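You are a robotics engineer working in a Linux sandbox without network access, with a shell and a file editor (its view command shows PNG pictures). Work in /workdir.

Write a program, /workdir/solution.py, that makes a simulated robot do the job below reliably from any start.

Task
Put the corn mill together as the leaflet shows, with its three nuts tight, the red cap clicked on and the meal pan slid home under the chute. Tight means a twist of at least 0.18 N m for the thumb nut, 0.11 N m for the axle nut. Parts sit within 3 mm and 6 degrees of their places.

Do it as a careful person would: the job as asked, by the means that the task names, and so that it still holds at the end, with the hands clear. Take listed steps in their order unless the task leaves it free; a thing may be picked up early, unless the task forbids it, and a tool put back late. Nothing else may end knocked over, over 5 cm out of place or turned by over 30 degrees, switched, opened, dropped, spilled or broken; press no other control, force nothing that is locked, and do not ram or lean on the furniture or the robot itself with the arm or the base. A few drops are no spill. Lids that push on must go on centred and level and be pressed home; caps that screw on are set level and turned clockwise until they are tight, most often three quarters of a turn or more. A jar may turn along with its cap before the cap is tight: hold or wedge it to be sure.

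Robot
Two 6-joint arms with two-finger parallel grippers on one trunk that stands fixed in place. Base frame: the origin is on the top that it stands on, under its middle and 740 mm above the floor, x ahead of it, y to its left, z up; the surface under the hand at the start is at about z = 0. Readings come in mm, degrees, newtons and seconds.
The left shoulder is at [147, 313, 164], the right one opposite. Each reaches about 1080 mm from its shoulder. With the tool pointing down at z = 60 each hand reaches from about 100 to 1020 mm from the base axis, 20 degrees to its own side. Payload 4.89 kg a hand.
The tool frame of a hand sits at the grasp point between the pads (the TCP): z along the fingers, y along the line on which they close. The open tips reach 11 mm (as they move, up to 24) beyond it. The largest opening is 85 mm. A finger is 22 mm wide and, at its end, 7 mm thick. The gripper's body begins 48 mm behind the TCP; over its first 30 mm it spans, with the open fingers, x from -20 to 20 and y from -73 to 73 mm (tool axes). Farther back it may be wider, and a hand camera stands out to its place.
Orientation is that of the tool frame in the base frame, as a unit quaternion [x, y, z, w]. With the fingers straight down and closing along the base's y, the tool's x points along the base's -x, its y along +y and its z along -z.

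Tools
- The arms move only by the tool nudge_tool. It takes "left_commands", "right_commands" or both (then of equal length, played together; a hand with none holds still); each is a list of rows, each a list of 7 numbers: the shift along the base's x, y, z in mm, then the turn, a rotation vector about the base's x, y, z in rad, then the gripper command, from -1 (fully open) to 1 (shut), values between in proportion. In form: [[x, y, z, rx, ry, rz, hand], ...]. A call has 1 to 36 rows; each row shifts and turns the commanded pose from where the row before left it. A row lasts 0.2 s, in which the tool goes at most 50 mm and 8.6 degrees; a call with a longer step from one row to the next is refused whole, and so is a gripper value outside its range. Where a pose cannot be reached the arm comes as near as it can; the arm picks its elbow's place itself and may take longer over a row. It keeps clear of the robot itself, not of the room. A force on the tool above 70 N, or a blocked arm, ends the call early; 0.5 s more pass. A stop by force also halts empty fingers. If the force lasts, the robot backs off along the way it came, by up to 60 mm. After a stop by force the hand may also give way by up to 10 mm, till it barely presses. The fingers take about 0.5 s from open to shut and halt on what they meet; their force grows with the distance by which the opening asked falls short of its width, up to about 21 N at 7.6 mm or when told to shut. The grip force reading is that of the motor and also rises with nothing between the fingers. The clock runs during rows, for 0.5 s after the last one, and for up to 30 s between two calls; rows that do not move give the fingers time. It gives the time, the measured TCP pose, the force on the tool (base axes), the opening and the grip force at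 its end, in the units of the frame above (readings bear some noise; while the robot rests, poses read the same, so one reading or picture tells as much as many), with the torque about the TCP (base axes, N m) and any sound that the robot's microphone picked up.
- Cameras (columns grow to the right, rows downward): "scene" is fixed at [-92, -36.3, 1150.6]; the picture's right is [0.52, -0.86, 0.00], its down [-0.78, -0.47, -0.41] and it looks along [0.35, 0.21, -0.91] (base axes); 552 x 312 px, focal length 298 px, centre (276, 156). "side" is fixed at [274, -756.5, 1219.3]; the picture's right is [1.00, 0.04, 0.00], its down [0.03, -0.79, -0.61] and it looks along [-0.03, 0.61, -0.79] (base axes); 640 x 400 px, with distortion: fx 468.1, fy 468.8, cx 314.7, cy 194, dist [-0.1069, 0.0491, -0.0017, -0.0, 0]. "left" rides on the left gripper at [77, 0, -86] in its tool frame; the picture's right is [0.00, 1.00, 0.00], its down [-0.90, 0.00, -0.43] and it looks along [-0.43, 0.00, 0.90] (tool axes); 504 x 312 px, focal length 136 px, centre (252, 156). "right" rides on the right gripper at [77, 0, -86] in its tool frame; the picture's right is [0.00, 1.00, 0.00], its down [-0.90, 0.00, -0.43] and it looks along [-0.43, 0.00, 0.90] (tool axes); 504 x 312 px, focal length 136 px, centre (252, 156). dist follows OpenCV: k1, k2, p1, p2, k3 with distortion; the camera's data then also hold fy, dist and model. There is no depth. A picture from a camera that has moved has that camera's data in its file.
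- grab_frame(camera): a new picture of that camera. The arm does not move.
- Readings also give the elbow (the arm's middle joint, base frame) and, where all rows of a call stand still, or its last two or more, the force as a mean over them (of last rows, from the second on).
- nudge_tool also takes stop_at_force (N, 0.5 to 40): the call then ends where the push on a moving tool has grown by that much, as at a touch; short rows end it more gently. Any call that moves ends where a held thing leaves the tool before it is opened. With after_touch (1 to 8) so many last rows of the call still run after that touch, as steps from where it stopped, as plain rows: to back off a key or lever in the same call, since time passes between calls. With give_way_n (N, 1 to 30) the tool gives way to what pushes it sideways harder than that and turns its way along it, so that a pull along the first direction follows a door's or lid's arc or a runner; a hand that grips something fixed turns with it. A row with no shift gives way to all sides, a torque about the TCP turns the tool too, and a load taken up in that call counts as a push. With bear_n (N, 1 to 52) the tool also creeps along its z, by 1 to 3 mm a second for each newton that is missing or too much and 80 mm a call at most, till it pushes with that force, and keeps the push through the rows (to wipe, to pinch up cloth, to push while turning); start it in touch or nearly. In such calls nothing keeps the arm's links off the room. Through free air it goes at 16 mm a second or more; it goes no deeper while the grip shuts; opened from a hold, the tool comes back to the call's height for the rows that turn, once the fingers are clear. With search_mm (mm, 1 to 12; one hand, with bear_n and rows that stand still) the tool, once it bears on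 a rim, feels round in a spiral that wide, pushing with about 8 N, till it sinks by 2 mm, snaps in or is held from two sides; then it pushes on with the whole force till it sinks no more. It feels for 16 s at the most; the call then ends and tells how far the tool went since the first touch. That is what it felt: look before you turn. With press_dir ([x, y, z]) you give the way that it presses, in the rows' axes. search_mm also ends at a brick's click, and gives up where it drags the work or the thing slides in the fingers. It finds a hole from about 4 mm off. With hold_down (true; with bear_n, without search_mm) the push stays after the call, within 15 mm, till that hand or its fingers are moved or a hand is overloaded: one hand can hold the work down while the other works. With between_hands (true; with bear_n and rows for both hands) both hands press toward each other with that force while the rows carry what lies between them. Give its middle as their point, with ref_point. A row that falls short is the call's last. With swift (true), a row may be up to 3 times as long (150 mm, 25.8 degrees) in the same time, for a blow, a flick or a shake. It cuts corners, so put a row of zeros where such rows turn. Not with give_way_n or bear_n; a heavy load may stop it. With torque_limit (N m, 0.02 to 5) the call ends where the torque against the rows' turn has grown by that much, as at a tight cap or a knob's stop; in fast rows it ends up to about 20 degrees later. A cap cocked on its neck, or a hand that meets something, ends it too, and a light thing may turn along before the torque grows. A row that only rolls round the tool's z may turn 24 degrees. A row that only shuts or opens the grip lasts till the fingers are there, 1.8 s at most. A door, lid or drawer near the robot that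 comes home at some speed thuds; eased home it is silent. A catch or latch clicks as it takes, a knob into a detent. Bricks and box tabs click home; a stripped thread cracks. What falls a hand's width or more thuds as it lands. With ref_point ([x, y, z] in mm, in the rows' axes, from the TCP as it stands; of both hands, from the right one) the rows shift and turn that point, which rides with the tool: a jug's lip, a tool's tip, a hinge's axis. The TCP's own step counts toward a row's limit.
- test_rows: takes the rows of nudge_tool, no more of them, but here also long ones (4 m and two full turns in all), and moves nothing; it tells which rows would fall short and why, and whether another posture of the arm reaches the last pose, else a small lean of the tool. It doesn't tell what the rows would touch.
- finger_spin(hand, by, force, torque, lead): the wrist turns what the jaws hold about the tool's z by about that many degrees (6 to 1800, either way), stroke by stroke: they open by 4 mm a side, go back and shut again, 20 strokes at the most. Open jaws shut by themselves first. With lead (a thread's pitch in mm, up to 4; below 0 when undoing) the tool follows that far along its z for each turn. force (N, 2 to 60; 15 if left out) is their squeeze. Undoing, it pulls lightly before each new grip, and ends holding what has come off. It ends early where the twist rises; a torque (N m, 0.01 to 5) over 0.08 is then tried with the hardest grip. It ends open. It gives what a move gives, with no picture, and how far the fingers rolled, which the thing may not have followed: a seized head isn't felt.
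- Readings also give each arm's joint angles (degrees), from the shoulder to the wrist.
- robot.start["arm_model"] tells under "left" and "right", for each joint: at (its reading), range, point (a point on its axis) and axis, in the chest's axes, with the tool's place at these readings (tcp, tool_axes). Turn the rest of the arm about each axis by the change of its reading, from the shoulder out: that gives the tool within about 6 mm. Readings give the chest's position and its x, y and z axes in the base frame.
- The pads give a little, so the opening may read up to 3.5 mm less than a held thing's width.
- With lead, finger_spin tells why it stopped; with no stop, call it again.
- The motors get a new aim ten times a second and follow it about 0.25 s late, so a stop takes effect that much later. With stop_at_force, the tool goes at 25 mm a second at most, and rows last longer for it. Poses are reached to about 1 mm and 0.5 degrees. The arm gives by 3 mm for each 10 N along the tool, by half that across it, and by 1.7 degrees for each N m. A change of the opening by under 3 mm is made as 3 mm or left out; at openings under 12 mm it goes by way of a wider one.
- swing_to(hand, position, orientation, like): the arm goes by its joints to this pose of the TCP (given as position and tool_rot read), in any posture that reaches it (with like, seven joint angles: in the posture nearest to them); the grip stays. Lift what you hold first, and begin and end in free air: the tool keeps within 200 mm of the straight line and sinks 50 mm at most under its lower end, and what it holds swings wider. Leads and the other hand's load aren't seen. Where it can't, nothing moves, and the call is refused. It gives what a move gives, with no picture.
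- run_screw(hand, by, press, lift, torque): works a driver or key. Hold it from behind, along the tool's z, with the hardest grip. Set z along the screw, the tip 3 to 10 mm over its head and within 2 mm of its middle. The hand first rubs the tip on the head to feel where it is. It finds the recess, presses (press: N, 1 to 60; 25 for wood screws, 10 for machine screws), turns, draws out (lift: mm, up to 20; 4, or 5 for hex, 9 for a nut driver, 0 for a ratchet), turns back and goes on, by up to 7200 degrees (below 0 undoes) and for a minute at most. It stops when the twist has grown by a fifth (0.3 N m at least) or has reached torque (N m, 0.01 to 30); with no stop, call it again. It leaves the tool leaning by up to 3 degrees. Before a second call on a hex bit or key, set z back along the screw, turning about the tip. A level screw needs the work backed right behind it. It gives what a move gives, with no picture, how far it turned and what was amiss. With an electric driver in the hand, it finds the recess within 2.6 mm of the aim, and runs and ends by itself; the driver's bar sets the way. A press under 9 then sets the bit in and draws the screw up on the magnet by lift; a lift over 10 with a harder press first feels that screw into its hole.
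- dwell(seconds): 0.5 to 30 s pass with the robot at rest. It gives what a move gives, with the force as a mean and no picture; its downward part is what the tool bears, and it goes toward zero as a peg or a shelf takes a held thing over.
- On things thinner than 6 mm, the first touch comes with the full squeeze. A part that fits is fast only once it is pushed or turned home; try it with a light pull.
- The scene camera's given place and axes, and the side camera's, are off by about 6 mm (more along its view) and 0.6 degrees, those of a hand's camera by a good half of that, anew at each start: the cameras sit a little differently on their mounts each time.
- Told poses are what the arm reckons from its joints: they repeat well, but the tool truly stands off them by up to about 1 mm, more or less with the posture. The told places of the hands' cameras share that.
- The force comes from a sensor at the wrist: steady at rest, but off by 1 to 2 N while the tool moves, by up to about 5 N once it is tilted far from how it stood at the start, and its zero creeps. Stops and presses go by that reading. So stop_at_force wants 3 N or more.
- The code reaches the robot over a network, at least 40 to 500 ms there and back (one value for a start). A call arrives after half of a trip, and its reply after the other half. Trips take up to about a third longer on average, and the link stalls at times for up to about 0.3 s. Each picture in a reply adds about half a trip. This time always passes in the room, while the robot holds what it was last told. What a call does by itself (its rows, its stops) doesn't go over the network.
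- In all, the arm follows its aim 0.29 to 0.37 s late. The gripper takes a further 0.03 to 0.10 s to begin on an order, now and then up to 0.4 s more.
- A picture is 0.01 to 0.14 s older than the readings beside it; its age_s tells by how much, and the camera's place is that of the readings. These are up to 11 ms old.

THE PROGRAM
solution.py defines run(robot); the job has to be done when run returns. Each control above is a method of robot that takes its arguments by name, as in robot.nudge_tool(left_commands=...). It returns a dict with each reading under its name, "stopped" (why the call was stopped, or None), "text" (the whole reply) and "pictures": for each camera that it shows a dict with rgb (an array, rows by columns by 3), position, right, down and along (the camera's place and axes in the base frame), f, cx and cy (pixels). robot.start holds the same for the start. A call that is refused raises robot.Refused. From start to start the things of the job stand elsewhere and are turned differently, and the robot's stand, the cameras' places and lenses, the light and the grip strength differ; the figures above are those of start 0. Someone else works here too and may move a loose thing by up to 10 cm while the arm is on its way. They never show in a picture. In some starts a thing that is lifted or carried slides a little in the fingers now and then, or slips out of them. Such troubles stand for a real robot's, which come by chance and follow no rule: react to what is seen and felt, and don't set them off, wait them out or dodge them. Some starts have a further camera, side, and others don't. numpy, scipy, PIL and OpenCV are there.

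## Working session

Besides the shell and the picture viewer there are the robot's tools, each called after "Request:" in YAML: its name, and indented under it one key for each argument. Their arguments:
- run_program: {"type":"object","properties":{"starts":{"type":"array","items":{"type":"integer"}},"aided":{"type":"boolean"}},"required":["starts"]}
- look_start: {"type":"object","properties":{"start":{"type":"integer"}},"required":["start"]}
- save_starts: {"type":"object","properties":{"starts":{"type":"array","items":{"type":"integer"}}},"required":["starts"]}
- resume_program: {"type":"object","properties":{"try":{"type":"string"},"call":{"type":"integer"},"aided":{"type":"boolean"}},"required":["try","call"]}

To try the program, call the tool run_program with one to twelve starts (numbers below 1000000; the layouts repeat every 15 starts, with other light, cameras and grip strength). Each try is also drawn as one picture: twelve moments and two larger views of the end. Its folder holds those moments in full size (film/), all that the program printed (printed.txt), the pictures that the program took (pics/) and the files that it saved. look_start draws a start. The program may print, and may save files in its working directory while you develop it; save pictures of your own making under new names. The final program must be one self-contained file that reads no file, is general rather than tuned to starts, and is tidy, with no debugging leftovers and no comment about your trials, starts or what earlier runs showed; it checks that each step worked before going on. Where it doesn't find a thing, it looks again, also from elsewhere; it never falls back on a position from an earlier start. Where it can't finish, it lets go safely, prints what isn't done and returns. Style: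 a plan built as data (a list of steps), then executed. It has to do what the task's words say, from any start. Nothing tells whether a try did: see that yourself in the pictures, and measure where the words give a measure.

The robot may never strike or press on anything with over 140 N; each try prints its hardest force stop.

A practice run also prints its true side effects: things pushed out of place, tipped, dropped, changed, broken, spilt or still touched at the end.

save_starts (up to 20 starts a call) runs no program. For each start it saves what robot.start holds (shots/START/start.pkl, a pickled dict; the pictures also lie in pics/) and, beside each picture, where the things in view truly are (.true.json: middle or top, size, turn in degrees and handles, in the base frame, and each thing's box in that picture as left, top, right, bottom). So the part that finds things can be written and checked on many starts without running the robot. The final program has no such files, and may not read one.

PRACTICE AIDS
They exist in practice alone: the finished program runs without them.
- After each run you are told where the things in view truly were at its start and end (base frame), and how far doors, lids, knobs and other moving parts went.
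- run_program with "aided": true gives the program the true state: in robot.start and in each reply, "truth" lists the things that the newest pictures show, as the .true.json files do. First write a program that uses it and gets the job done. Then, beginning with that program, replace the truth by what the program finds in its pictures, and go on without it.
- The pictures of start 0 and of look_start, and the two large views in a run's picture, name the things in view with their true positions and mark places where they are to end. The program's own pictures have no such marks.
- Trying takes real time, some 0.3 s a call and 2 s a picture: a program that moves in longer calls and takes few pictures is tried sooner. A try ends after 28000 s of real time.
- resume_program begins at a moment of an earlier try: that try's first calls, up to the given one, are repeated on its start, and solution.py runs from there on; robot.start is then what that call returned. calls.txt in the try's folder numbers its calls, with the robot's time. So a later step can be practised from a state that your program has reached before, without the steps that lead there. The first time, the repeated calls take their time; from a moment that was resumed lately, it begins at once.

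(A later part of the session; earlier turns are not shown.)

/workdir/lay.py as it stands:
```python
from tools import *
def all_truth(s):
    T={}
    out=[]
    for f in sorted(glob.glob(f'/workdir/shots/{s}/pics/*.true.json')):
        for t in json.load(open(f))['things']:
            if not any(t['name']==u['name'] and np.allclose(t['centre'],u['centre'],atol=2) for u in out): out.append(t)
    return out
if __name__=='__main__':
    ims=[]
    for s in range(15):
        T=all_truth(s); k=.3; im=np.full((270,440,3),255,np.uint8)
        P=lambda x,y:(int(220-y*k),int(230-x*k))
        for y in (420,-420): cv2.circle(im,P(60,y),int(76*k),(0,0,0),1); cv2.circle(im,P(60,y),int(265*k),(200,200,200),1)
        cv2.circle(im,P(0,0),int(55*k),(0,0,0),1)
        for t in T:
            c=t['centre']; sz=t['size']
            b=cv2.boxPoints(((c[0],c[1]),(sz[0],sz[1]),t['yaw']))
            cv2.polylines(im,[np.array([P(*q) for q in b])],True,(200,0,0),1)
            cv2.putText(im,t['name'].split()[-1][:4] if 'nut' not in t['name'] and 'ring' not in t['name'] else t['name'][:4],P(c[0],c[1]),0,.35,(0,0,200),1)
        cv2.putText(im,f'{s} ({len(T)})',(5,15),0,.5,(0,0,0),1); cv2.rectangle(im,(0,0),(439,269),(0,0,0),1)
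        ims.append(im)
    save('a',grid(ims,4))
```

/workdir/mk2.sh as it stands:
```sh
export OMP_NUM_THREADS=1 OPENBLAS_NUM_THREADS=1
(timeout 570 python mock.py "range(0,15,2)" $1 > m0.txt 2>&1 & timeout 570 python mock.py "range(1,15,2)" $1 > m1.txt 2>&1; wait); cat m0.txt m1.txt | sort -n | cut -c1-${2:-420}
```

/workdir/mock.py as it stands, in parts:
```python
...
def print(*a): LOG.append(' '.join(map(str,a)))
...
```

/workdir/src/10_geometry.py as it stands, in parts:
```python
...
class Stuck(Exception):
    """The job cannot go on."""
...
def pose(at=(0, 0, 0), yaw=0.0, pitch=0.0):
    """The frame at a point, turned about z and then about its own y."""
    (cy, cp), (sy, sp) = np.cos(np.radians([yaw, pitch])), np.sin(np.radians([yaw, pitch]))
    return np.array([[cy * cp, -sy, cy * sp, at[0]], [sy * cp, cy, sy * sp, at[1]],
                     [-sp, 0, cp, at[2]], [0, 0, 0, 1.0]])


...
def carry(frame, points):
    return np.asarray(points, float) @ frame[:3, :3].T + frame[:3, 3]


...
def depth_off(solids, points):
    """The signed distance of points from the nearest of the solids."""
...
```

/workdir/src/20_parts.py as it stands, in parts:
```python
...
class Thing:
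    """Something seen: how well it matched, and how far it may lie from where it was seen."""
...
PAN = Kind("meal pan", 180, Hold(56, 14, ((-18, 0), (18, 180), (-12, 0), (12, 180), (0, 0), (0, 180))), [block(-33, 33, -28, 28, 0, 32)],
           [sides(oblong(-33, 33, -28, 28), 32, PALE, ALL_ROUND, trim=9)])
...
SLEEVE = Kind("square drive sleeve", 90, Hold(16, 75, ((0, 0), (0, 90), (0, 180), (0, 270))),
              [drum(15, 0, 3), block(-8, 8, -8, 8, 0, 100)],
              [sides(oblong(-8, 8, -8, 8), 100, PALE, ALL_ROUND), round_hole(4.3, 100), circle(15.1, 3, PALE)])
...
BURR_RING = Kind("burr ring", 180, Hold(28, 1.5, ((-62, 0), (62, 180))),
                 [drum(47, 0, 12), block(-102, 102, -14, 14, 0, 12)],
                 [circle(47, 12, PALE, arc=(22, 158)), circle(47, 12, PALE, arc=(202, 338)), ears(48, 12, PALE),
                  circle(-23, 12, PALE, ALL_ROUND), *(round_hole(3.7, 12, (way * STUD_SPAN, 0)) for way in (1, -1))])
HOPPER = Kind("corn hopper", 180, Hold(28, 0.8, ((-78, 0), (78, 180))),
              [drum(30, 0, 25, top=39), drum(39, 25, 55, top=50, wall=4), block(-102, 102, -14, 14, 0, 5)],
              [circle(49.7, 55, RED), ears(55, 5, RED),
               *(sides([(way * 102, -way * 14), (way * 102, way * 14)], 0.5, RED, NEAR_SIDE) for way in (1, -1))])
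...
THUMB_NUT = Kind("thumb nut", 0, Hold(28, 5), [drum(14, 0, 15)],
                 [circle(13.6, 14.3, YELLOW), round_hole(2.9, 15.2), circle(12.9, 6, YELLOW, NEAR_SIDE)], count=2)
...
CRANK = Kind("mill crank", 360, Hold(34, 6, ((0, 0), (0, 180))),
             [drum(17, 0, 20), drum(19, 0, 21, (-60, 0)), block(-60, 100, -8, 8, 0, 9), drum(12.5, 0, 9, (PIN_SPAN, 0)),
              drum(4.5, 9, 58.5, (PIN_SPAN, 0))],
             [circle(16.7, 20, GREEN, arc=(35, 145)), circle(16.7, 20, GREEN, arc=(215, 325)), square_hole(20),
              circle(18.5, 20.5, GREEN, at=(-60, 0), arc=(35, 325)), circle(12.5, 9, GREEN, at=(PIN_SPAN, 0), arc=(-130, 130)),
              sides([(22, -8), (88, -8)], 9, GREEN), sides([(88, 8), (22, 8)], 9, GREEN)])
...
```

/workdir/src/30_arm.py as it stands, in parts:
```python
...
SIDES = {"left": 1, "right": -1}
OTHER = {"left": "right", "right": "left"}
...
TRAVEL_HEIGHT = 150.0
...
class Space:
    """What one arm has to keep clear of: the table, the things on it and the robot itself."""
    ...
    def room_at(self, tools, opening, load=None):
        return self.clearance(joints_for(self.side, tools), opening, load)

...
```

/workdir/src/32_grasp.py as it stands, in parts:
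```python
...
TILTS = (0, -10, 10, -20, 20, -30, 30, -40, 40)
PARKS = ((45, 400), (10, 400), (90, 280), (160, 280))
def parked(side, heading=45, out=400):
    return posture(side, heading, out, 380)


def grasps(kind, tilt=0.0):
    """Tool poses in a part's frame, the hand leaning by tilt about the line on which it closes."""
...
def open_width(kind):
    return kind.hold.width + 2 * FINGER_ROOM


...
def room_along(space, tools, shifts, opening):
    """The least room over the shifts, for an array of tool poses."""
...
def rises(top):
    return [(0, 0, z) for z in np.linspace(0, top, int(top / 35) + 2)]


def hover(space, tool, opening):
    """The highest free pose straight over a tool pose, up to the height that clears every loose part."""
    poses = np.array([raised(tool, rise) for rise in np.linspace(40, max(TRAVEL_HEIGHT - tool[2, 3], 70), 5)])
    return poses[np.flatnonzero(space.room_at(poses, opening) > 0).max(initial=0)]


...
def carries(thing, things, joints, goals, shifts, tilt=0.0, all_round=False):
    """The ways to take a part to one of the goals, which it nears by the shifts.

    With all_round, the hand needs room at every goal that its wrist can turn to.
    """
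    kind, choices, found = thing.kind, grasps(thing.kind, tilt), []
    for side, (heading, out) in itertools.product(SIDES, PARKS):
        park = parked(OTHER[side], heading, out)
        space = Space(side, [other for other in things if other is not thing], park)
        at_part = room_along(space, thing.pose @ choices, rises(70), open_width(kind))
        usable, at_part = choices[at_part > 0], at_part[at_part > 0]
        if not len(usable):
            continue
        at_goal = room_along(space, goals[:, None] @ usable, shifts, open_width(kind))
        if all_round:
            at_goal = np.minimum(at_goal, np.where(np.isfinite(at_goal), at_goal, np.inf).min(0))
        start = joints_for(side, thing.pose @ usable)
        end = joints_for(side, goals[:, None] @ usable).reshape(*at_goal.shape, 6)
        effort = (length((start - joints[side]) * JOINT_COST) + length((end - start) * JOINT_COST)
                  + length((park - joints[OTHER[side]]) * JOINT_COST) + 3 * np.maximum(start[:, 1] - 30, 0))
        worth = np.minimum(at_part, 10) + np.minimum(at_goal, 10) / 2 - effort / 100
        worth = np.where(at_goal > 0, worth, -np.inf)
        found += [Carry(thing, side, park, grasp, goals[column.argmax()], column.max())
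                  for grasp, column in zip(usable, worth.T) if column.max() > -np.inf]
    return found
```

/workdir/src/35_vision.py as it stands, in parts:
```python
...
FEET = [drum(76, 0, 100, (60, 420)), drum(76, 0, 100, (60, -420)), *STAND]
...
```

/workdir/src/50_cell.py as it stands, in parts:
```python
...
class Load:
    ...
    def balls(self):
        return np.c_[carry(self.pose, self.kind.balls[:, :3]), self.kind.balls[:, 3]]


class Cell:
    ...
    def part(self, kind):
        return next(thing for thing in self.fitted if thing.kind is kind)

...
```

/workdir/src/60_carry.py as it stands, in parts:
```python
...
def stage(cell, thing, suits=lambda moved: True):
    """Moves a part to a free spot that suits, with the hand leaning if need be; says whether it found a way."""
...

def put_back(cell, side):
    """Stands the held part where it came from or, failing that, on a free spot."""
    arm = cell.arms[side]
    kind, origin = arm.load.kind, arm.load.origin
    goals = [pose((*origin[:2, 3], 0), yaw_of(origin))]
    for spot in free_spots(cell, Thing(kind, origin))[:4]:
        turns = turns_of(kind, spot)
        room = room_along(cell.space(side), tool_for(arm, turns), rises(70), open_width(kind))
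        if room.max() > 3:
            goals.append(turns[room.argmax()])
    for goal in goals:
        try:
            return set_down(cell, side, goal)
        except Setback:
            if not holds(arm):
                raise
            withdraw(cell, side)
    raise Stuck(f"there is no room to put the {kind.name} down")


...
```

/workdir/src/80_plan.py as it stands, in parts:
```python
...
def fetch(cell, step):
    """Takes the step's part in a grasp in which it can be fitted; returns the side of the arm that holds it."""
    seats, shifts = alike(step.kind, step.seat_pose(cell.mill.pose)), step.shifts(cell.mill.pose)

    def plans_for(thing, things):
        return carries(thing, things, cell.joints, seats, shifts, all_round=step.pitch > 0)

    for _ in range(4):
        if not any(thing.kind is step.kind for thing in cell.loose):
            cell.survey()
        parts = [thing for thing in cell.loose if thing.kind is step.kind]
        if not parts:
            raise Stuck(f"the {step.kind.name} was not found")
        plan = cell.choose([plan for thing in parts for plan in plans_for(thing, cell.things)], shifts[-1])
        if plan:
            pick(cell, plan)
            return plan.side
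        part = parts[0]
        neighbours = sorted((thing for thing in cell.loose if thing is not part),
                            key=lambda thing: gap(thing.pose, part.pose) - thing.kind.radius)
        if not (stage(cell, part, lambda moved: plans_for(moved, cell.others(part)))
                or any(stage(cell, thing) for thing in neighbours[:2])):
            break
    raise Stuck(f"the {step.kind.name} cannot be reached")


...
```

```bash
cd /workdir; cat > t8.py <<'EOF'
from mock import *
from builtins import print
t=Thing(BURR_RING,pose((214.8,420.7,0),-117))
for tilt in (0,-10,10,-20,20,-30,30,-40,40,-50,50):
    out=[]
    for side in SIDES:
        G_=grasps(BURR_RING,tilt)
        out.append(np.max([Space(side,[],parked(OTHER[side],*p)).room_at(t.pose@G_,42) for p in PARKS],0).round(0))
    print(tilt,out)
# map of where each kind can be picked at all (no other things)
for kind in (BURR_RING,HOPPER,CRANK,PAN,THUMB_NUT,SLEEVE):
    print(kind.name)
    for x in range(340,-21,-40):
        row=''
        for y in range(700,-21,-40):
            if min(np.hypot(x-60,y-420)-76,np.hypot(x,y)-55)<25: row+='  '; continue
            n=0; yaws=range(0,180,30) if kind.radius>40 else [0]; tot=0
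            for yaw in yaws:
                P=pose((x,y,0),yaw)
                if depth_off(FEET,carry(P,kind.balls[:,:3])).min()<20: continue
                tot+=1
                n+=any((room_along(Space(side,[],parked(OTHER[side],*p)),P@grasps(kind,tilt),rises(70),open_width(kind))>0).any() for tilt in TILTS for side in SIDES for p in (PARKS if side=='right' else PARKS[:1]))
            row+=('. ' if n==tot else '%d '%(tot-n)) if tot else '  '
        print('%4d'%x,row,flush=True)
EOF
export OMP_NUM_THREADS=1 OPENBLAS_NUM_THREADS=1; timeout 500 python t8.py
```

```text
0 [array([-inf, -inf]), array([-inf,  -9.])]
-10 [array([-inf, -inf]), array([-inf,  -9.])]
10 [array([-inf, -inf]), array([-inf,  -8.])]
-20 [array([-inf, -inf]), array([-inf,  -8.])]
20 [array([-inf, -inf]), array([-inf, -12.])]
-30 [array([-inf, -inf]), array([-inf,  -5.])]
30 [array([-inf, -inf]), array([-inf, -inf])]
-40 [array([-inf, -inf]), array([-inf,  -3.])]
40 [array([-inf, -78.]), array([-inf, -inf])]
-50 [array([-inf, -inf]), array([-inf,  -3.])]
50 [array([-inf, -52.]), array([-inf, -inf])]
burr ring
 340 . . . . . . . . . . . . . . . . . . . 
 300 . . . . . . . . . . . . . . . . . . . 
 260 . . . . . . . . . . . . . . . . . . . 
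 220 . . . . . 1 1 1 . . . . . . . . . . . 
 180 . . . . 1 1       . . . . . . . . . . 
 140 . . . 1 1           . . . . . . . . . 
 100 . . . 1               . . . . . .     
  60 . . . 1               . . . . .       
  20 . . 1 2               . . . .         
 -20 . . . 2 1           . . . . .         
corn hopper
 340 . . . . . . . . . . . . . . . . . . . 
 300 . . . . . . . . . . . . . . . . . . . 
 260 . . . . . . . . . . . . . . . . . . . 
 220 . . . . . 1 1 . . . . . . . . . . . . 
 180 . . . 1 1 1       . . . . . . . . . . 
 140 . . . . 1           . . . . . . . . . 
 100 . . 1 1               . . . . .       
  60 . . 2 .               . . . .         
  20 . . 1 2               . . . .         
 -20 . . . 2 1           . . . . .         
mill crank
 340 . . . . . . . . . . . . . . . . . . . 
 300 . . . . . . . . . . . . . . . . . . . 
 260 . . . . . . . . . . . . . . . . . . . 
 220 . . . . . . . . . . . . . . . . . . . 
 180 . . . . . 1 2 2 2 . . . . . . . . . . 
 140 . . . 1 1 2       2 . . . . . . . . . 
 100 . . . 2 2           2 . . . . . . 2 2 
  60 . . 1 2 1           3 . . . . .       
  20 . . . 1 2           2 . . . . 1       
 -20 . . . 2 2 2       2 . . . . . 1       
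meal pan
 340 . . . . . . . . . . . . . . . . . . . 
 300 . . . . . . . . . . . . . . . . . . . 
 260 . . . . . . . . . . . . . . . . . . . 
 220 . . . . . . . . . . . . . . . . . . . 
 180 . . . . . 1 2 1 2 . . . . . . . . . . 
 140 . . . 1 1           . . . . . . . . . 
 100 . . . 1 2           2 . . . . . . 1 1 
  60 . . . 2 1           1 . . . . .       
  20 . . . 1 2           2 . . . . 1       
 -20 . . . 2 2           . . . . . 1       
thumb nut
 340 . . . . . . . . . . . . . . . . . . . 
 300 . . . . . . . . . . . . . . . . . . . 
 260 . . . . . . . . . . . . . . . . . . . 
 220 . . . . . . . . . . . . . . . . . . . 
 180 . . . . . . . . . . . . . . . . . . . 
 140 . . . . . .       . . . . . . . . . . 
 100 . . . . .           . . . . . . . . . 
  60 . . . . .           . . . . . . .     
  20 . . . . .           . . . . . .       
 -20 . . . . . .       . . . . . . .       
square drive sleeve
 340 . . . . . . . . . . . . . . . . . . . 
 300 . . . . . . . . . . . . . . . . . . . 
 260 . . . . . . . . . . . . . . . . . . . 
 220 . . . . . . . . . . . . . . . . . . . 
 180 . . . . . . . . . . . . . . . . . . . 
 140 . . . . . .       . . . . . . . . . . 
 100 . . . . .           . . . . . . . . . 
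  60 . . . . .           . . . . . . .     
  20 . . . . .           . . . . . .       
 -20 . . . . . .       . . . . . . .       
```

```bash
cd /workdir; python - <<'EOF'
def sub(f,a,b):
    s=open(f).read(); assert s.count(a)==1,(f,a,s.count(a)); open(f,'w').write(s.replace(a,b))
def cut(f,a,b,new):
    s=open(f).read(); i=s.index(a); j=s.index(b,i) if b else len(s); open(f,'w').write(s[:i]+new+s[j:])
g='src/32_grasp.py'
sub(g,"for rise in np.linspace(40, max(TRAVEL_HEIGHT - tool[2, 3], 70), 5)])","for rise in np.linspace(0, max(TRAVEL_HEIGHT - tool[2, 3], 70), 8)])")
sub(g,"+ 3 * np.maximum(start[:, 1] - 30, 0))","+ 10 * np.maximum(start[:, 1] - 35, 0))")
p='src/80_plan.py'
cut(p,"        part = parts[0]","    raise Stuck(f\"the {step.kind.name} cannot be reached\")",'''        if not (any(stage(cell, part, lambda moved: plans_for(moved, cell.others(part))) for part in parts)
                or any(stage(cell, thing) for thing in hindrances(cell, parts[0]))):
            break
''')
k='src/60_carry.py'
sub(k,'''def put_back(cell, side):''','''def hindrances(cell, part):
    """The loose things that stand in the way of the best grasps that a part would have without them."""
    kind, others = part.kind, [thing for thing in cell.loose if thing is not part]
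    for tilt in TILTS:
        plans = carries(part, cell.fixed, cell.joints, part.pose[None], rises(70), tilt)
        blocking = [[thing for thing in others if room_along(Space(plan.side, [thing], plan.park), (part.pose @ plan.grasp)[None],
                                                             rises(70), open_width(kind))[0] <= 0]
                    for plan in sorted(plans, key=lambda plan: -plan.worth)[:8]]
        if any(blocking):
            return list(dict.fromkeys(thing for things in sorted(blocking, key=len) for thing in things))
    return []


def put_back(cell, side):''')
EOF
bash mk2.sh "[3]" 330; python build.py dev/rec.py dev/log.py
```

```text
0 3 15 sim 784 cpu 48 ['stage cone burr True', 'stage grip cap True']
1 3 16 sim 731 cpu 33 ['stage spacing collar True', 'stage axle nut True']
2 3 16 sim 700 cpu 32 ['stage square drive sleeve True', 'stage thumb nut True']
3 3 16 sim 662 cpu 21 ['stage meal pan True']
4 3 16 sim 690 cpu 24 ['stage burr ring True']
5 3 16 sim 641 cpu 19 ['stage axle nut True']
6 3 16 sim 714 cpu 29 ['stage meal pan True', 'stage thumb nut True']
7 3 16 sim 702 cpu 28 ['stage stud spacer True', 'stage grip cap True']
8 3 16 sim 658 cpu 18 ['stage grip cap True']
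9 3 16 sim 711 cpu 30 ['stage cone burr True', 'stage stud spacer True', 'stage grip cap True']
10 3 16 sim 649 cpu 19 []
11 3 16 sim 642 cpu 17 []
12 3 16 sim 680 cpu 29 ['stage meal pan True', 'stage crank grip True']
13 3 16 sim 643 cpu 13 []
14 3 16 sim 649 cpu 17 []
1791 lines
```

Request:
run_program:
  starts: [45,46,47,48,49,51,52,54,57,58]
  aided: true

```text
start 45: the program ran to its end; ended at 1328 s after 532 calls; force stops 0; side effects: none; picture: runs/022_start45/film.png
truly, at the start (base frame, mm): thrust ring middle [404.0, 208.0, 4.0], turned 159.0 degrees; square drive sleeve middle [405.0, 29.0, 50.0], turned -20.0 degrees; feed worm middle [92.0, 226.0, 19.0], turned -26.0 degrees; burr ring middle [253.0, 459.0, 6.0], turned -106.0 degrees; corn hopper middle [494.0, -139.0, 28.0], turned -166.0 degrees; stud spacer middle [99.0, 91.0, 4.0], turned -108.0 degrees; stud spacer middle [183.0, 0.0, 4.0], turned 69.0 degrees; spacing collar middle [191.0, 292.0, 8.0], turned -46.0 degrees; mill crank middle [442.0, 479.0, 29.0], turned 18.0 degrees; crank grip middle [78.0, -215.0, 20.0], turned -32.0 degrees; meal pan middle [280.0, -275.0, 16.0], turned 132.0 degrees; thumb nut middle [264.0, 299.0, 8.0], turned -78.0 degrees; thumb nut middle [169.0, -255.0, 8.0], turned -39.0 degrees; grip cap middle [270.0, 2.0, 7.0], turned 57.0 degrees; axle nut middle [367.0, 115.0, 10.0], turned 155.0 degrees; leaflet middle [570.0, 202.0, 133.0], turned -87.0 degrees
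truly, at the end (base frame, mm): thrust ring middle [260.0, 130.0, 67.0], turned 135.0 degrees; square drive sleeve middle [259.0, 130.0, 121.0], turned 0.0 degrees; feed worm middle [259.0, 130.0, 117.0], turned 0.0 degrees; burr ring middle [261.0, 131.0, 86.0], turned 90.0 degrees; corn hopper middle [261.0, 129.0, 120.0], turned -90.0 degrees; stud spacer middle [261.0, 217.0, 101.0], turned -125.0 degrees; stud spacer middle [260.0, 41.0, 101.0], turned 86.0 degrees; spacing collar middle [259.0, 130.0, 144.0], turned -90.0 degrees; mill crank middle [276.0, 131.0, 181.0], turned 0.0 degrees; crank grip middle [359.0, 131.0, 181.0], turned 15.0 degrees; meal pan middle [187.0, 130.0, 26.0], turned 90.0 degrees; thumb nut middle [260.0, 218.0, 112.0], turned -153.0 degrees; thumb nut middle [260.0, 42.0, 112.0], turned -9.0 degrees; grip cap middle [359.0, 131.0, 209.0], turned 72.0 degrees; axle nut middle [260.0, 130.0, 183.0], turned 170.0 degrees; succulent middle [620.0, -630.0, 53.0], turned -90.0 degrees

start 46: the program ran to its end; ended at 454 s after 203 calls; force stops 0; side effects: none; picture: runs/022_start46/film.png
truly, at the start (base frame, mm): thrust ring middle [348.0, -9.0, 4.0], turned 116.0 degrees; square drive sleeve middle [460.0, -26.0, 50.0], turned 17.0 degrees; cone burr middle [593.0, 155.0, 12.0], turned 94.0 degrees; feed worm middle [159.0, 337.0, 19.0], turned -38.0 degrees; burr ring middle [303.0, 145.0, 6.0], turned 103.0 degrees; corn hopper middle [331.0, -397.0, 28.0], turned -95.0 degrees; stud spacer middle [444.0, -382.0, 4.0], turned 139.0 degrees; stud spacer middle [434.0, -286.0, 4.0], turned 150.0 degrees; spacing collar middle [94.0, -14.0, 8.0], turned -170.0 degrees; mill crank middle [522.0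, 163.0, 29.0], turned -88.0 degrees; crank grip middle [381.0, -249.0, 20.0], turned 77.0 degrees; meal pan middle [183.0, -311.0, 16.0], turned -82.0 degrees; thumb nut middle [130.0, -224.0, 8.0], turned 133.0 degrees; thumb nut middle [108.0, -109.0, 8.0], turned 125.0 degrees; grip cap middle [251.0, -224.0, 7.0], turned -15.0 degrees; axle nut middle [442.0, -168.0, 10.0], turned 111.0 degrees
truly, at the end (base frame, mm): thrust ring middle [310.0, -121.0, 67.0], turned 112.0 degrees; square drive sleeve middle [310.0, -120.0, 121.0], turned 0.0 degrees; cone burr middle [310.0, -120.0, 86.0], turned 0.0 degrees; feed worm middle [159.0, 336.0, 19.0], turned -38.0 degrees; burr ring middle [303.0, 145.0, 6.0], turned 103.0 degrees; corn hopper middle [331.0, -397.0, 28.0], turned -95.0 degrees; stud spacer middle [444.0, -382.0, 4.0], turned 139.0 degrees; stud spacer middle [434.0, -286.0, 4.0], turned 150.0 degrees; spacing collar middle [94.0, -14.0, 8.0], turned -170.0 degrees; mill crank middle [522.0, 163.0, 29.0], turned -88.0 degrees; crank grip middle [381.0, -249.0, 20.0], turned 77.0 degrees; meal pan middle [237.0, -119.0, 26.0], turned 90.0 degrees; thumb nut middle [130.0, -224.0, 8.0], turned 133.0 degrees; thumb nut middle [108.0, -109.0, 8.0], turned 125.0 degrees; grip cap middle [251.0, -224.0, 7.0], turned -15.0 degrees; axle nut middle [442.0, -168.0, 10.0], turned 111.0 degrees

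start 47: the program ran to its end; ended at 1117 s after 475 calls; force stops 0; side effects: none; picture: runs/022_start47/film.png
truly, at the start (base frame, mm): thrust ring middle [79.0, 92.0, 4.0], turned 160.0 degrees; square drive sleeve middle [584.0, 249.0, 50.0], turned 98.0 degrees; cone burr middle [214.0, 437.0, 12.0], turned 10.0 degrees; feed worm middle [427.0, 98.0, 19.0], turned -50.0 degrees; burr ring middle [290.0, 253.0, 6.0], turned -99.0 degrees; corn hopper middle [502.0, -354.0, 28.0], turned 18.0 degrees; stud spacer middle [470.0, -27.0, 4.0], turned 62.0 degrees; stud spacer middle [187.0, 50.0, 4.0], turned -72.0 degrees; spacing collar middle [62.0, 273.0, 8.0], turned -126.0 degrees; mill crank middle [428.0, 299.0, 29.0], turned -94.0 degrees; crank grip middle [203.0, -193.0, 20.0], turned 79.0 degrees; meal pan middle [223.0, -367.0, 16.0], turned 138.0 degrees; thumb nut middle [316.0, -142.0, 8.0], turned -72.0 degrees; thumb nut middle [119.0, -261.0, 8.0], turned -157.0 degrees; grip cap middle [322.0, -206.0, 7.0], turned -51.0 degrees; axle nut middle [123.0, -53.0, 10.0], turned 89.0 degrees
truly, at the end (base frame, mm): thrust ring middle [310.0, -20.0, 67.0], turned -165.0 degrees; square drive sleeve middle [309.0, -20.0, 121.0], turned 90.0 degrees; cone burr middle [309.0, -20.0, 86.0], turned -1.0 degrees; feed worm middle [309.0, -20.0, 117.0], turned -90.0 degrees; burr ring middle [309.0, -19.0, 86.0], turned -90.0 degrees; corn hopper middle [310.0, -21.0, 119.0], turned 90.0 degrees; stud spacer middle [311.0, 68.0, 101.0], turned 123.0 degrees; stud spacer middle [310.0, -107.0, 101.0], turned -123.0 degrees; spacing collar middle [309.0, -20.0, 144.0], turned -180.0 degrees; mill crank middle [326.0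, -20.0, 181.0], turned 0.0 degrees; crank grip middle [409.0, -20.0, 181.0], turned 109.0 degrees; meal pan middle [237.0, -21.0, 26.0], turned -91.0 degrees; thumb nut middle [310.0, -108.0, 112.0], turned -47.0 degrees; thumb nut middle [310.0, 68.0, 112.0], turned 140.0 degrees; grip cap middle [410.0, -20.0, 209.0], turned -36.0 degrees; axle nut middle [310.0, -20.0, 183.0], turned 101.0 degrees

start 48: the program ran to its end; ended at 1101 s after 519 calls; force stops 0; side effects: none; picture: runs/022_start48/film.png
truly, at the start (base frame, mm): thrust ring middle [239.0, 228.0, 4.0], turned -117.0 degrees; square drive sleeve middle [538.0, 159.0, 50.0], turned 65.0 degrees; cone burr middle [127.0, -49.0, 12.0], turned 47.0 degrees; feed worm middle [498.0, 87.0, 19.0], turned 140.0 degrees; burr ring middle [320.0, 94.0, 6.0], turned 22.0 degrees; corn hopper middle [461.0, -480.0, 28.0], turned -15.0 degrees; stud spacer middle [500.0, -158.0, 4.0], turned -71.0 degrees; stud spacer middle [349.0, -238.0, 4.0], turned -167.0 degrees; spacing collar middle [145.0, 214.0, 8.0], turned -160.0 degrees; mill crank middle [397.0, 339.0, 29.0], turned -168.0 degrees; crank grip middle [142.0, -276.0, 20.0], turned 40.0 degrees; meal pan middle [227.0, -521.0, 16.0], turned -111.0 degrees; thumb nut middle [455.0, -264.0, 8.0], turned 172.0 degrees; thumb nut middle [443.0, -120.0, 8.0], turned 85.0 degrees; grip cap middle [322.0, -434.0, 7.0], turned 25.0 degrees; axle nut middle [281.0, -293.0, 10.0], turned 108.0 degrees
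truly, at the end (base frame, mm): thrust ring middle [310.0, -120.0, 67.0], turned -150.0 degrees; square drive sleeve middle [309.0, -120.0, 121.0], turned 90.0 degrees; cone burr middle [309.0, -120.0, 86.0], turned 2.0 degrees; feed worm middle [309.0, -120.0, 117.0], turned 88.0 degrees; burr ring middle [310.0, -119.0, 86.0], turned -90.0 degrees; corn hopper middle [310.0, -119.0, 120.0], turned 90.0 degrees; stud spacer middle [310.0, -31.0, 101.0], turned -129.0 degrees; spacing collar middle [309.0, -121.0, 144.0], turned 180.0 degrees; mill crank middle [326.0, -121.0, 181.0], turned 0.0 degrees; crank grip middle [409.0, -122.0, 182.0], turned 70.0 degrees; meal pan middle [237.0, -120.0, 26.0], turned -90.0 degrees; thumb nut middle [310.0, -208.0, 112.0], turned -172.0 degrees; thumb nut middle [310.0, -32.0, 112.0], turned 25.0 degrees; grip cap middle [409.0, -121.0, 209.0], turned 71.0 degrees; axle nut middle [310.0, -120.0, 183.0], turned 124.0 degrees; cactus middle [660.0, 700.0, 81.0], turned -50.0 degrees

start 49: the program ran to its end; ended at 734 s after 368 calls; force stops 0; side effects: cmill nut1 is still touched; picture: runs/022_start49/film.png
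truly, at the start (base frame, mm): thrust ring middle [480.0, 17.0, 4.0], turned -143.0 degrees; square drive sleeve middle [381.0, 364.0, 50.0], turned 155.0 degrees; cone burr middle [96.0, 250.0, 12.0], turned 165.0 degrees; feed worm middle [381.0, 208.0, 19.0], turned -122.0 degrees; burr ring middle [172.0, 547.0, 6.0], turned -174.0 degrees; corn hopper middle [442.0, -308.0, 28.0], turned -109.0 degrees; stud spacer middle [280.0, 233.0, 4.0], turned -26.0 degrees; stud spacer middle [415.0, -89.0, 4.0], turned 42.0 degrees; spacing collar middle [326.0, 305.0, 8.0], turned -73.0 degrees; mill crank middle [502.0, 408.0, 29.0], turned 38.0 degrees; crank grip middle [252.0, -121.0, 20.0], turned 177.0 degrees; meal pan middle [332.0, -89.0, 16.0], turned -133.0 degrees; thumb nut middle [453.0, 253.0, 8.0], turned -52.0 degrees; thumb nut middle [145.0, -338.0, 8.0], turned 39.0 degrees; grip cap middle [460.0, -47.0, 7.0], turned -19.0 degrees; axle nut middle [421.0, 22.0, 10.0], turned 108.0 degrees
truly, at the end (base frame, mm): thrust ring middle [310.0, 80.0, 67.0], turned -126.0 degrees; square drive sleeve middle [310.0, 79.0, 121.0], turned 91.0 degrees; feed worm middle [310.0, 80.0, 117.0], turned -91.0 degrees; burr ring middle [311.0, 80.0, 86.0], turned 90.0 degrees; corn hopper middle [310.0, 80.0, 120.0], turned 90.0 degrees; stud spacer middle [311.0, 168.0, 101.0], turned 57.0 degrees; spacing collar middle [326.0, 305.0, 8.0], turned -73.0 degrees; mill crank middle [502.0, 408.0, 29.0], turned 38.0 degrees; crank grip middle [252.0, -121.0, 20.0], turned 177.0 degrees; meal pan middle [237.0, 80.0, 26.0], turned -90.0 degrees; thumb nut middle [310.0, 168.0, 112.0], turned 170.0 degrees; thumb nut middle [142.0, -340.0, 29.0], turned 38.0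 degrees; grip cap middle [460.0, -47.0, 7.0], turned -19.0 degrees; axle nut middle [421.0, 22.0, 10.0], turned 108.0 degrees

start 51: the program ran to its end; ended at 279 s after 146 calls; force stops 0; side effects: cmill pan is still touched; picture: runs/022_start51/film.png
truly, at the start (base frame, mm): thrust ring middle [415.0, 115.0, 4.0], turned -153.0 degrees; square drive sleeve middle [437.0, 223.0, 50.0], turned -107.0 degrees; cone burr middle [89.0, 181.0, 12.0], turned 97.0 degrees; feed worm middle [149.0, 290.0, 19.0], turned -174.0 degrees; burr ring middle [325.0, 327.0, 6.0], turned -86.0 degrees; corn hopper middle [387.0, -380.0, 28.0], turned 92.0 degrees; stud spacer middle [29.0, -176.0, 4.0], turned -3.0 degrees; stud spacer middle [466.0, -39.0, 4.0], turned 138.0 degrees; spacing collar middle [469.0, 136.0, 8.0], turned -106.0 degrees; mill crank middle [535.0, 330.0, 29.0], turned 60.0 degrees; crank grip middle [280.0, -261.0, 20.0], turned 42.0 degrees; meal pan middle [177.0, -497.0, 16.0], turned 49.0 degrees; thumb nut middle [60.0, -299.0, 8.0], turned -138.0 degrees; thumb nut middle [372.0, -199.0, 8.0], turned -67.0 degrees; grip cap middle [470.0, -157.0, 7.0], turned 164.0 degrees; axle nut middle [260.0, -139.0, 10.0], turned 82.0 degrees
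truly, at the end (base frame, mm): thrust ring middle [415.0, 115.0, 4.0], turned -153.0 degrees; square drive sleeve middle [437.0, 223.0, 50.0], turned -107.0 degrees; cone burr middle [89.0, 181.0, 12.0], turned 97.0 degrees; feed worm middle [149.0, 290.0, 19.0], turned -174.0 degrees; burr ring middle [325.0, 327.0, 6.0], turned -86.0 degrees; corn hopper middle [387.0, -380.0, 28.0], turned 92.0 degrees; stud spacer middle [29.0, -176.0, 4.0], turned -3.0 degrees; stud spacer middle [466.0, -39.0, 4.0], turned 138.0 degrees; spacing collar middle [469.0, 136.0, 8.0], turned -106.0 degrees; mill crank middle [535.0, 330.0, 29.0], turned 60.0 degrees; crank grip middle [280.0, -261.0, 20.0], turned 42.0 degrees; meal pan middle [266.0, 140.0, 123.0], turned -90.0 degrees; thumb nut middle [60.0, -299.0, 8.0], turned -138.0 degrees; thumb nut middle [372.0, -199.0, 8.0], turned -67.0 degrees; grip cap middle [470.0, -157.0, 7.0], turned 164.0 degrees; axle nut middle [260.0, -139.0, 10.0], turned 82.0 degrees

start 52: the program ran to its end; ended at 1228 s after 528 calls; force stops 0; side effects: cmill nut1 is still touched; picture: runs/022_start52/film.png
truly, at the start (base frame, mm): thrust ring middle [313.0, 11.0, 4.0], turned 72.0 degrees; square drive sleeve middle [202.0, -264.0, 50.0], turned -13.0 degrees; cone burr middle [101.0, 235.0, 12.0], turned 109.0 degrees; feed worm middle [225.0, 204.0, 19.0], turned 47.0 degrees; burr ring middle [334.0, 192.0, 6.0], turned -89.0 degrees; corn hopper middle [407.0, -373.0, 28.0], turned 157.0 degrees; stud spacer middle [308.0, -243.0, 4.0], turned 39.0 degrees; stud spacer middle [487.0, -108.0, 4.0], turned 122.0 degrees; spacing collar middle [202.0, 78.0, 8.0], turned -164.0 degrees; mill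 crank middle [482.0, 229.0, 29.0], turned -106.0 degrees; crank grip middle [442.0, -24.0, 20.0], turned 178.0 degrees; meal pan middle [322.0, -514.0, 16.0], turned -8.0 degrees; thumb nut middle [176.0, -328.0, 8.0], turned -41.0 degrees; thumb nut middle [170.0, -400.0, 8.0], turned -102.0 degrees; grip cap middle [400.0, -124.0, 7.0], turned -21.0 degrees; axle nut middle [133.0, -9.0, 10.0], turned -101.0 degrees
truly, at the end (base frame, mm): thrust ring middle [310.0, -119.0, 67.0], turned 65.0 degrees; square drive sleeve middle [310.0, -121.0, 121.0], turned 0.0 degrees; cone burr middle [310.0, -120.0, 86.0], turned 87.0 degrees; feed worm middle [310.0, -120.0, 117.0], turned 0.0 degrees; burr ring middle [310.0, -121.0, 86.0], turned -90.0 degrees; corn hopper middle [309.0, -121.0, 120.0], turned -90.0 degrees; stud spacer middle [310.0, -207.0, 101.0], turned 9.0 degrees; stud spacer middle [310.0, -32.0, 101.0], turned 135.0 degrees; spacing collar middle [202.0, 78.0, 8.0], turned -164.0 degrees; mill crank middle [482.0, 229.0, 29.0], turned -106.0 degrees; crank grip middle [442.0, -24.0, 20.0], turned 178.0 degrees; meal pan middle [237.0, -121.0, 26.0], turned 90.0 degrees; thumb nut middle [310.0, -32.0, 112.0], turned -90.0 degrees; thumb nut middle [168.0, -397.0, 28.0], turned -100.0 degrees; grip cap middle [400.0, -124.0, 7.0], turned -21.0 degrees; axle nut middle [133.0, -9.0, 10.0], turned -101.0 degrees

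start 54: the program ran to its end; ended at 505 s after 221 calls; force stops 0; side effects: none; picture: runs/022_start54/film.png
truly, at the start (base frame, mm): thrust ring middle [421.0, -90.0, 4.0], turned 55.0 degrees; square drive sleeve middle [477.0, -177.0, 50.0], turned -157.0 degrees; cone burr middle [156.0, 338.0, 12.0], turned -103.0 degrees; feed worm middle [185.0, 55.0, 19.0], turned -164.0 degrees; burr ring middle [331.0, 202.0, 6.0], turned -84.0 degrees; corn hopper middle [390.0, -370.0, 28.0], turned -93.0 degrees; stud spacer middle [139.0, -100.0, 4.0], turned -15.0 degrees; stud spacer middle [228.0, -560.0, 4.0], turned -15.0 degrees; spacing collar middle [444.0, 79.0, 8.0], turned 56.0 degrees; mill crank middle [497.0, 269.0, 29.0], turned -68.0 degrees; crank grip middle [229.0, -375.0, 20.0], turned -12.0 degrees; meal pan middle [491.0, -290.0, 16.0], turned -4.0 degrees; thumb nut middle [415.0, -22.0, 8.0], turned -135.0 degrees; thumb nut middle [192.0, -215.0, 8.0], turned 139.0 degrees; grip cap middle [163.0, -396.0, 7.0], turned 115.0 degrees; axle nut middle [288.0, -324.0, 10.0], turned 43.0 degrees
truly, at the end (base frame, mm): thrust ring middle [310.0, -69.0, 67.0], turned 67.0 degrees; square drive sleeve middle [311.0, -70.0, 121.0], turned -90.0 degrees; cone burr middle [156.0, 342.0, 12.0], turned -106.0 degrees; feed worm middle [185.0, 55.0, 19.0], turned -164.0 degrees; burr ring middle [331.0, 202.0, 6.0], turned -84.0 degrees; corn hopper middle [390.0, -370.0, 28.0], turned -93.0 degrees; stud spacer middle [139.0, -100.0, 4.0], turned -15.0 degrees; stud spacer middle [228.0, -560.0, 4.0], turned -15.0 degrees; spacing collar middle [444.0, 79.0, 8.0], turned 56.0 degrees; mill crank middle [497.0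, 269.0, 29.0], turned -68.0 degrees; crank grip middle [229.0, -375.0, 20.0], turned -12.0 degrees; meal pan middle [237.0, -70.0, 26.0], turned -91.0 degrees; thumb nut middle [415.0, -22.0, 8.0], turned -135.0 degrees; thumb nut middle [192.0, -215.0, 8.0], turned 139.0 degrees; grip cap middle [163.0, -396.0, 7.0], turned 115.0 degrees; axle nut middle [288.0, -324.0, 10.0], turned 43.0 degrees

start 57: the program ran to its end; ended at 231 s after 104 calls; force stops 0; side effects: cmill pan is still touched; picture: runs/022_start57/film.png
truly, at the start (base frame, mm): thrust ring middle [349.0, 78.0, 4.0], turned -129.0 degrees; square drive sleeve middle [123.0, -162.0, 50.0], turned -2.0 degrees; cone burr middle [274.0, 73.0, 12.0], turned 80.0 degrees; feed worm middle [417.0, 201.0, 19.0], turned 54.0 degrees; burr ring middle [81.0, 221.0, 6.0], turned -78.0 degrees; corn hopper middle [390.0, -454.0, 28.0], turned -141.0 degrees; stud spacer middle [468.0, -134.0, 4.0], turned 135.0 degrees; stud spacer middle [382.0, -297.0, 4.0], turned -62.0 degrees; spacing collar middle [420.0, -19.0, 8.0], turned -120.0 degrees; mill crank middle [378.0, 307.0, 29.0], turned 3.0 degrees; crank grip middle [143.0, -586.0, 20.0], turned 18.0 degrees; meal pan middle [186.0, -441.0, 16.0], turned 72.0 degrees; thumb nut middle [448.0, -210.0, 8.0], turned -5.0 degrees; thumb nut middle [172.0, 0.0, 8.0], turned -9.0 degrees; grip cap middle [227.0, -346.0, 7.0], turned 115.0 degrees; axle nut middle [418.0, 71.0, 10.0], turned -153.0 degrees
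truly, at the end (base frame, mm): thrust ring middle [349.0, 78.0, 4.0], turned -129.0 degrees; square drive sleeve middle [123.0, -162.0, 50.0], turned -2.0 degrees; cone burr middle [274.0, 73.0, 12.0], turned 80.0 degrees; feed worm middle [417.0, 201.0, 19.0], turned 54.0 degrees; burr ring middle [81.0, 221.0, 6.0], turned -78.0 degrees; corn hopper middle [390.0, -454.0, 28.0], turned -141.0 degrees; stud spacer middle [468.0, -134.0, 4.0], turned 135.0 degrees; stud spacer middle [382.0, -297.0, 4.0], turned -62.0 degrees; spacing collar middle [420.0, -19.0, 8.0], turned -120.0 degrees; mill crank middle [378.0, 307.0, 29.0], turned 3.0 degrees; crank grip middle [143.0, -586.0, 20.0], turned 18.0 degrees; meal pan middle [274.0, 193.0, 115.0], turned 30.0 degrees; thumb nut middle [448.0, -210.0, 8.0], turned -5.0 degrees; thumb nut middle [172.0, 0.0, 8.0], turned -9.0 degrees; grip cap middle [227.0, -346.0, 7.0], turned 115.0 degrees; axle nut middle [418.0, 71.0, 10.0], turned -153.0 degrees

start 58: the program ran to its end; ended at 898 s after 456 calls; force stops 0; side effects: none; picture: runs/022_start58/film.png
truly, at the start (base frame, mm): thrust ring middle [159.0, 6.0, 4.0], turned -155.0 degrees; square drive sleeve middle [150.0, 112.0, 50.0], turned 104.0 degrees; cone burr middle [554.0, 317.0, 12.0], turned -49.0 degrees; feed worm middle [121.0, 264.0, 19.0], turned 7.0 degrees; burr ring middle [342.0, 270.0, 6.0], turned -94.0 degrees; corn hopper middle [439.0, -397.0, 28.0], turned -105.0 degrees; stud spacer middle [210.0, -199.0, 4.0], turned 22.0 degrees; stud spacer middle [289.0, 114.0, 4.0], turned -18.0 degrees; spacing collar middle [367.0, 473.0, 8.0], turned -131.0 degrees; mill crank middle [478.0, 308.0,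 29.0], turned -88.0 degrees; crank grip middle [183.0, -310.0, 20.0], turned -131.0 degrees; meal pan middle [56.0, -205.0, 16.0], turned -83.0 degrees; thumb nut middle [452.0, 24.0, 8.0], turned -1.0 degrees; thumb nut middle [405.0, -59.0, 8.0], turned 157.0 degrees; grip cap middle [404.0, -161.0, 7.0], turned -76.0 degrees; axle nut middle [368.0, 107.0, 10.0], turned 14.0 degrees
truly, at the end (base frame, mm): thrust ring middle [309.0, -20.0, 67.0], turned 176.0 degrees; square drive sleeve middle [309.0, -20.0, 121.0], turned 90.0 degrees; cone burr middle [309.0, -20.0, 86.0], turned -89.0 degrees; feed worm middle [310.0, -20.0, 117.0], turned -1.0 degrees; burr ring middle [310.0, -20.0, 86.0], turned -90.0 degrees; corn hopper middle [310.0, -21.0, 120.0], turned 90.0 degrees; stud spacer middle [310.0, 68.0, 101.0], turned 37.0 degrees; stud spacer middle [309.0, -108.0, 101.0], turned -62.0 degrees; spacing collar middle [309.0, -20.0, 144.0], turned 89.0 degrees; mill crank middle [326.0, -20.0, 181.0], turned 0.0 degrees; crank grip middle [410.0, -20.0, 182.0], turned -103.0 degrees; meal pan middle [237.0, -21.0, 26.0], turned -90.0 degrees; thumb nut middle [310.0, 68.0, 112.0], turned -65.0 degrees; thumb nut middle [310.0, -108.0, 112.0], turned -178.0 degrees; grip cap middle [409.0, -20.0, 209.0], turned -62.0 degrees; axle nut middle [310.0, -20.0, 183.0], turned -1.0 degrees
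```

```bash
cd /workdir; for d in runs/022*; do echo == $d $(grep -c DONE $d/log.txt) $(tail -1 $d/log.txt); grep -e '!!' -e CRASH -e Error $d/log.txt | cut -c1-170 | head -14; done
```

```text
== runs/022_start45 16 [1328] END
[169] !! thrust ring: the thrust ring was not gripped
[183] !! thrust ring: the thrust ring has been moved
[1213] !! grip cap: the crank cannot be made out
[1242] !! grip cap: the crank cannot be made out
== runs/022_start46 4 [454] END
[311] !! feed worm: the feed worm was not gripped
[323] !! feed worm: the feed worm was not gripped
[335] !! feed worm: the feed worm was not gripped
[346] !! feed worm: the feed worm was not gripped
[359] !! feed worm: the feed worm was not gripped
[381] !! feed worm: the feed worm does not sit in the fingers as it did
[401] !! feed worm: the feed worm was not gripped
[413] !! feed worm: the feed worm was not gripped
[424] !! feed worm: the feed worm was not gripped
[436] !! feed worm: the feed worm was not gripped
[436] !! Not done: feed worm, burr ring, corn hopper, stud spacer, stud spacer, thumb nut, thumb nut, spacing collar, mill crank, axle nut, crank grip, grip cap (the feed
== runs/022_start47 16 [1117] END
== runs/022_start48 16 [1101] END
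[112] !! meal pan: the meal pan is not between the fingers
[118] !! meal pan: the meal pan has been moved
[238] !! square drive sleeve: the right arm did not arrive: None
[331] !! square drive sleeve: the square drive sleeve does not go on
[346] !! square drive sleeve: the square drive sleeve has been moved
[572] !! thumb nut: the thumb nut did not come up with the hand
== runs/022_start49 10 [734] END
[148] !! thrust ring: the thrust ring was not gripped
[154] !! thrust ring: the thrust ring has been moved
[596] !! thumb nut: the thumb nut was not gripped
[612] !! thumb nut: the thumb nut does not sit in the fingers as it did
[633] !! thumb nut: the thumb nut does not sit in the fingers as it did
[654] !! thumb nut: the thumb nut does not sit in the fingers as it did
[674] !! thumb nut: the thumb nut does not sit in the fingers as it did
[696] !! thumb nut: the thumb nut does not sit in the fingers as it did
[717] !! thumb nut: the thumb nut does not sit in the fingers as it did
[726] !! Not done: thumb nut, spacing collar, mill crank, axle nut, crank grip, grip cap (there is no room to put the thumb nut down)
[734] !! The hands could not be parked: there is no room to put the thumb nut down
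== runs/022_start51 0 [279] END
[112] !! meal pan: the meal pan does not sit in the fingers as it did
[131] !! meal pan: the meal pan does not sit in the fingers as it did
[148] !! meal pan: the meal pan does not sit in the fingers as it did
[166] !! meal pan: the meal pan does not sit in the fingers as it did
[186] !! meal pan: the meal pan does not sit in the fingers as it did
[229] !! Not done: meal pan, thrust ring, square drive sleeve, cone burr, feed worm, burr ring, corn hopper, stud spacer, stud spacer, thumb nut, thumb nut, spacing colla
[279] !! The hands could not be parked: there is no room to put the meal pan down
== runs/022_start52 10 [1228] END
[430] !! thumb nut: the thumb nut was not gripped
[571] !! thumb nut: the thumb nut is no longer where it was
[678] !! thumb nut: the thumb nut is no longer where it was
[791] !! thumb nut: the thumb nut is no longer where it was
[902] !! thumb nut: the thumb nut is no longer where it was
[1018] !! thumb nut: the thumb nut does not sit in the fingers as it did
[1041] !! thumb nut: the thumb nut does not sit in the fingers as it did
[1063] !! thumb nut: the thumb nut does not sit in the fingers as it did
[1086] !! thumb nut: the thumb nut does not sit in the fingers as it did
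[1095] !! thumb nut: the thumb nut is no longer where it was
[1218] !! thumb nut: the thumb nut does not sit in the fingers as it did
[1218] !! Not done: thumb nut, spacing collar, mill crank, axle nut, crank grip, grip cap (the thumb nut could not be fitted)
[1228] !! The hands could not be parked: there is no room to put the thumb nut down
== runs/022_start54 3 [504] END
[284] !! cone burr: the cone burr was not gripped
[304] !! cone burr: the cone burr does not sit in the fingers as it did
[326] !! cone burr: the cone burr was not gripped
[346] !! cone burr: the cone burr does not sit in the fingers as it did
[369] !! cone burr: the cone burr was not gripped
[389] !! cone burr: the cone burr does not sit in the fingers as it did
[413] !! cone burr: the cone burr does not sit in the fingers as it did
[437] !! cone burr: the cone burr does not sit in the fingers as it did
[463] !! cone burr: the cone burr does not sit in the fingers as it did
[486] !! cone burr: the cone burr was not gripped
[486] !! Not done: cone burr, feed worm, burr ring, corn hopper, stud spacer, stud spacer, thumb nut, thumb nut, spacing collar, mill crank, axle nut, crank grip, grip ca
== runs/022_start57 0 [231] END
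[106] !! meal pan: the right arm did not arrive: None
[117] !! meal pan: the meal pan was not gripped
[133] !! meal pan: the meal pan does not sit in the fingers as it did
[177] !! Not done: meal pan, thrust ring, square drive sleeve, cone burr, feed worm, burr ring, corn hopper, stud spacer, stud spacer, thumb nut, thumb nut, spacing colla
[231] !! The hands could not be parked: there is no room to put the meal pan down
== runs/022_start58 16 [898] END
```

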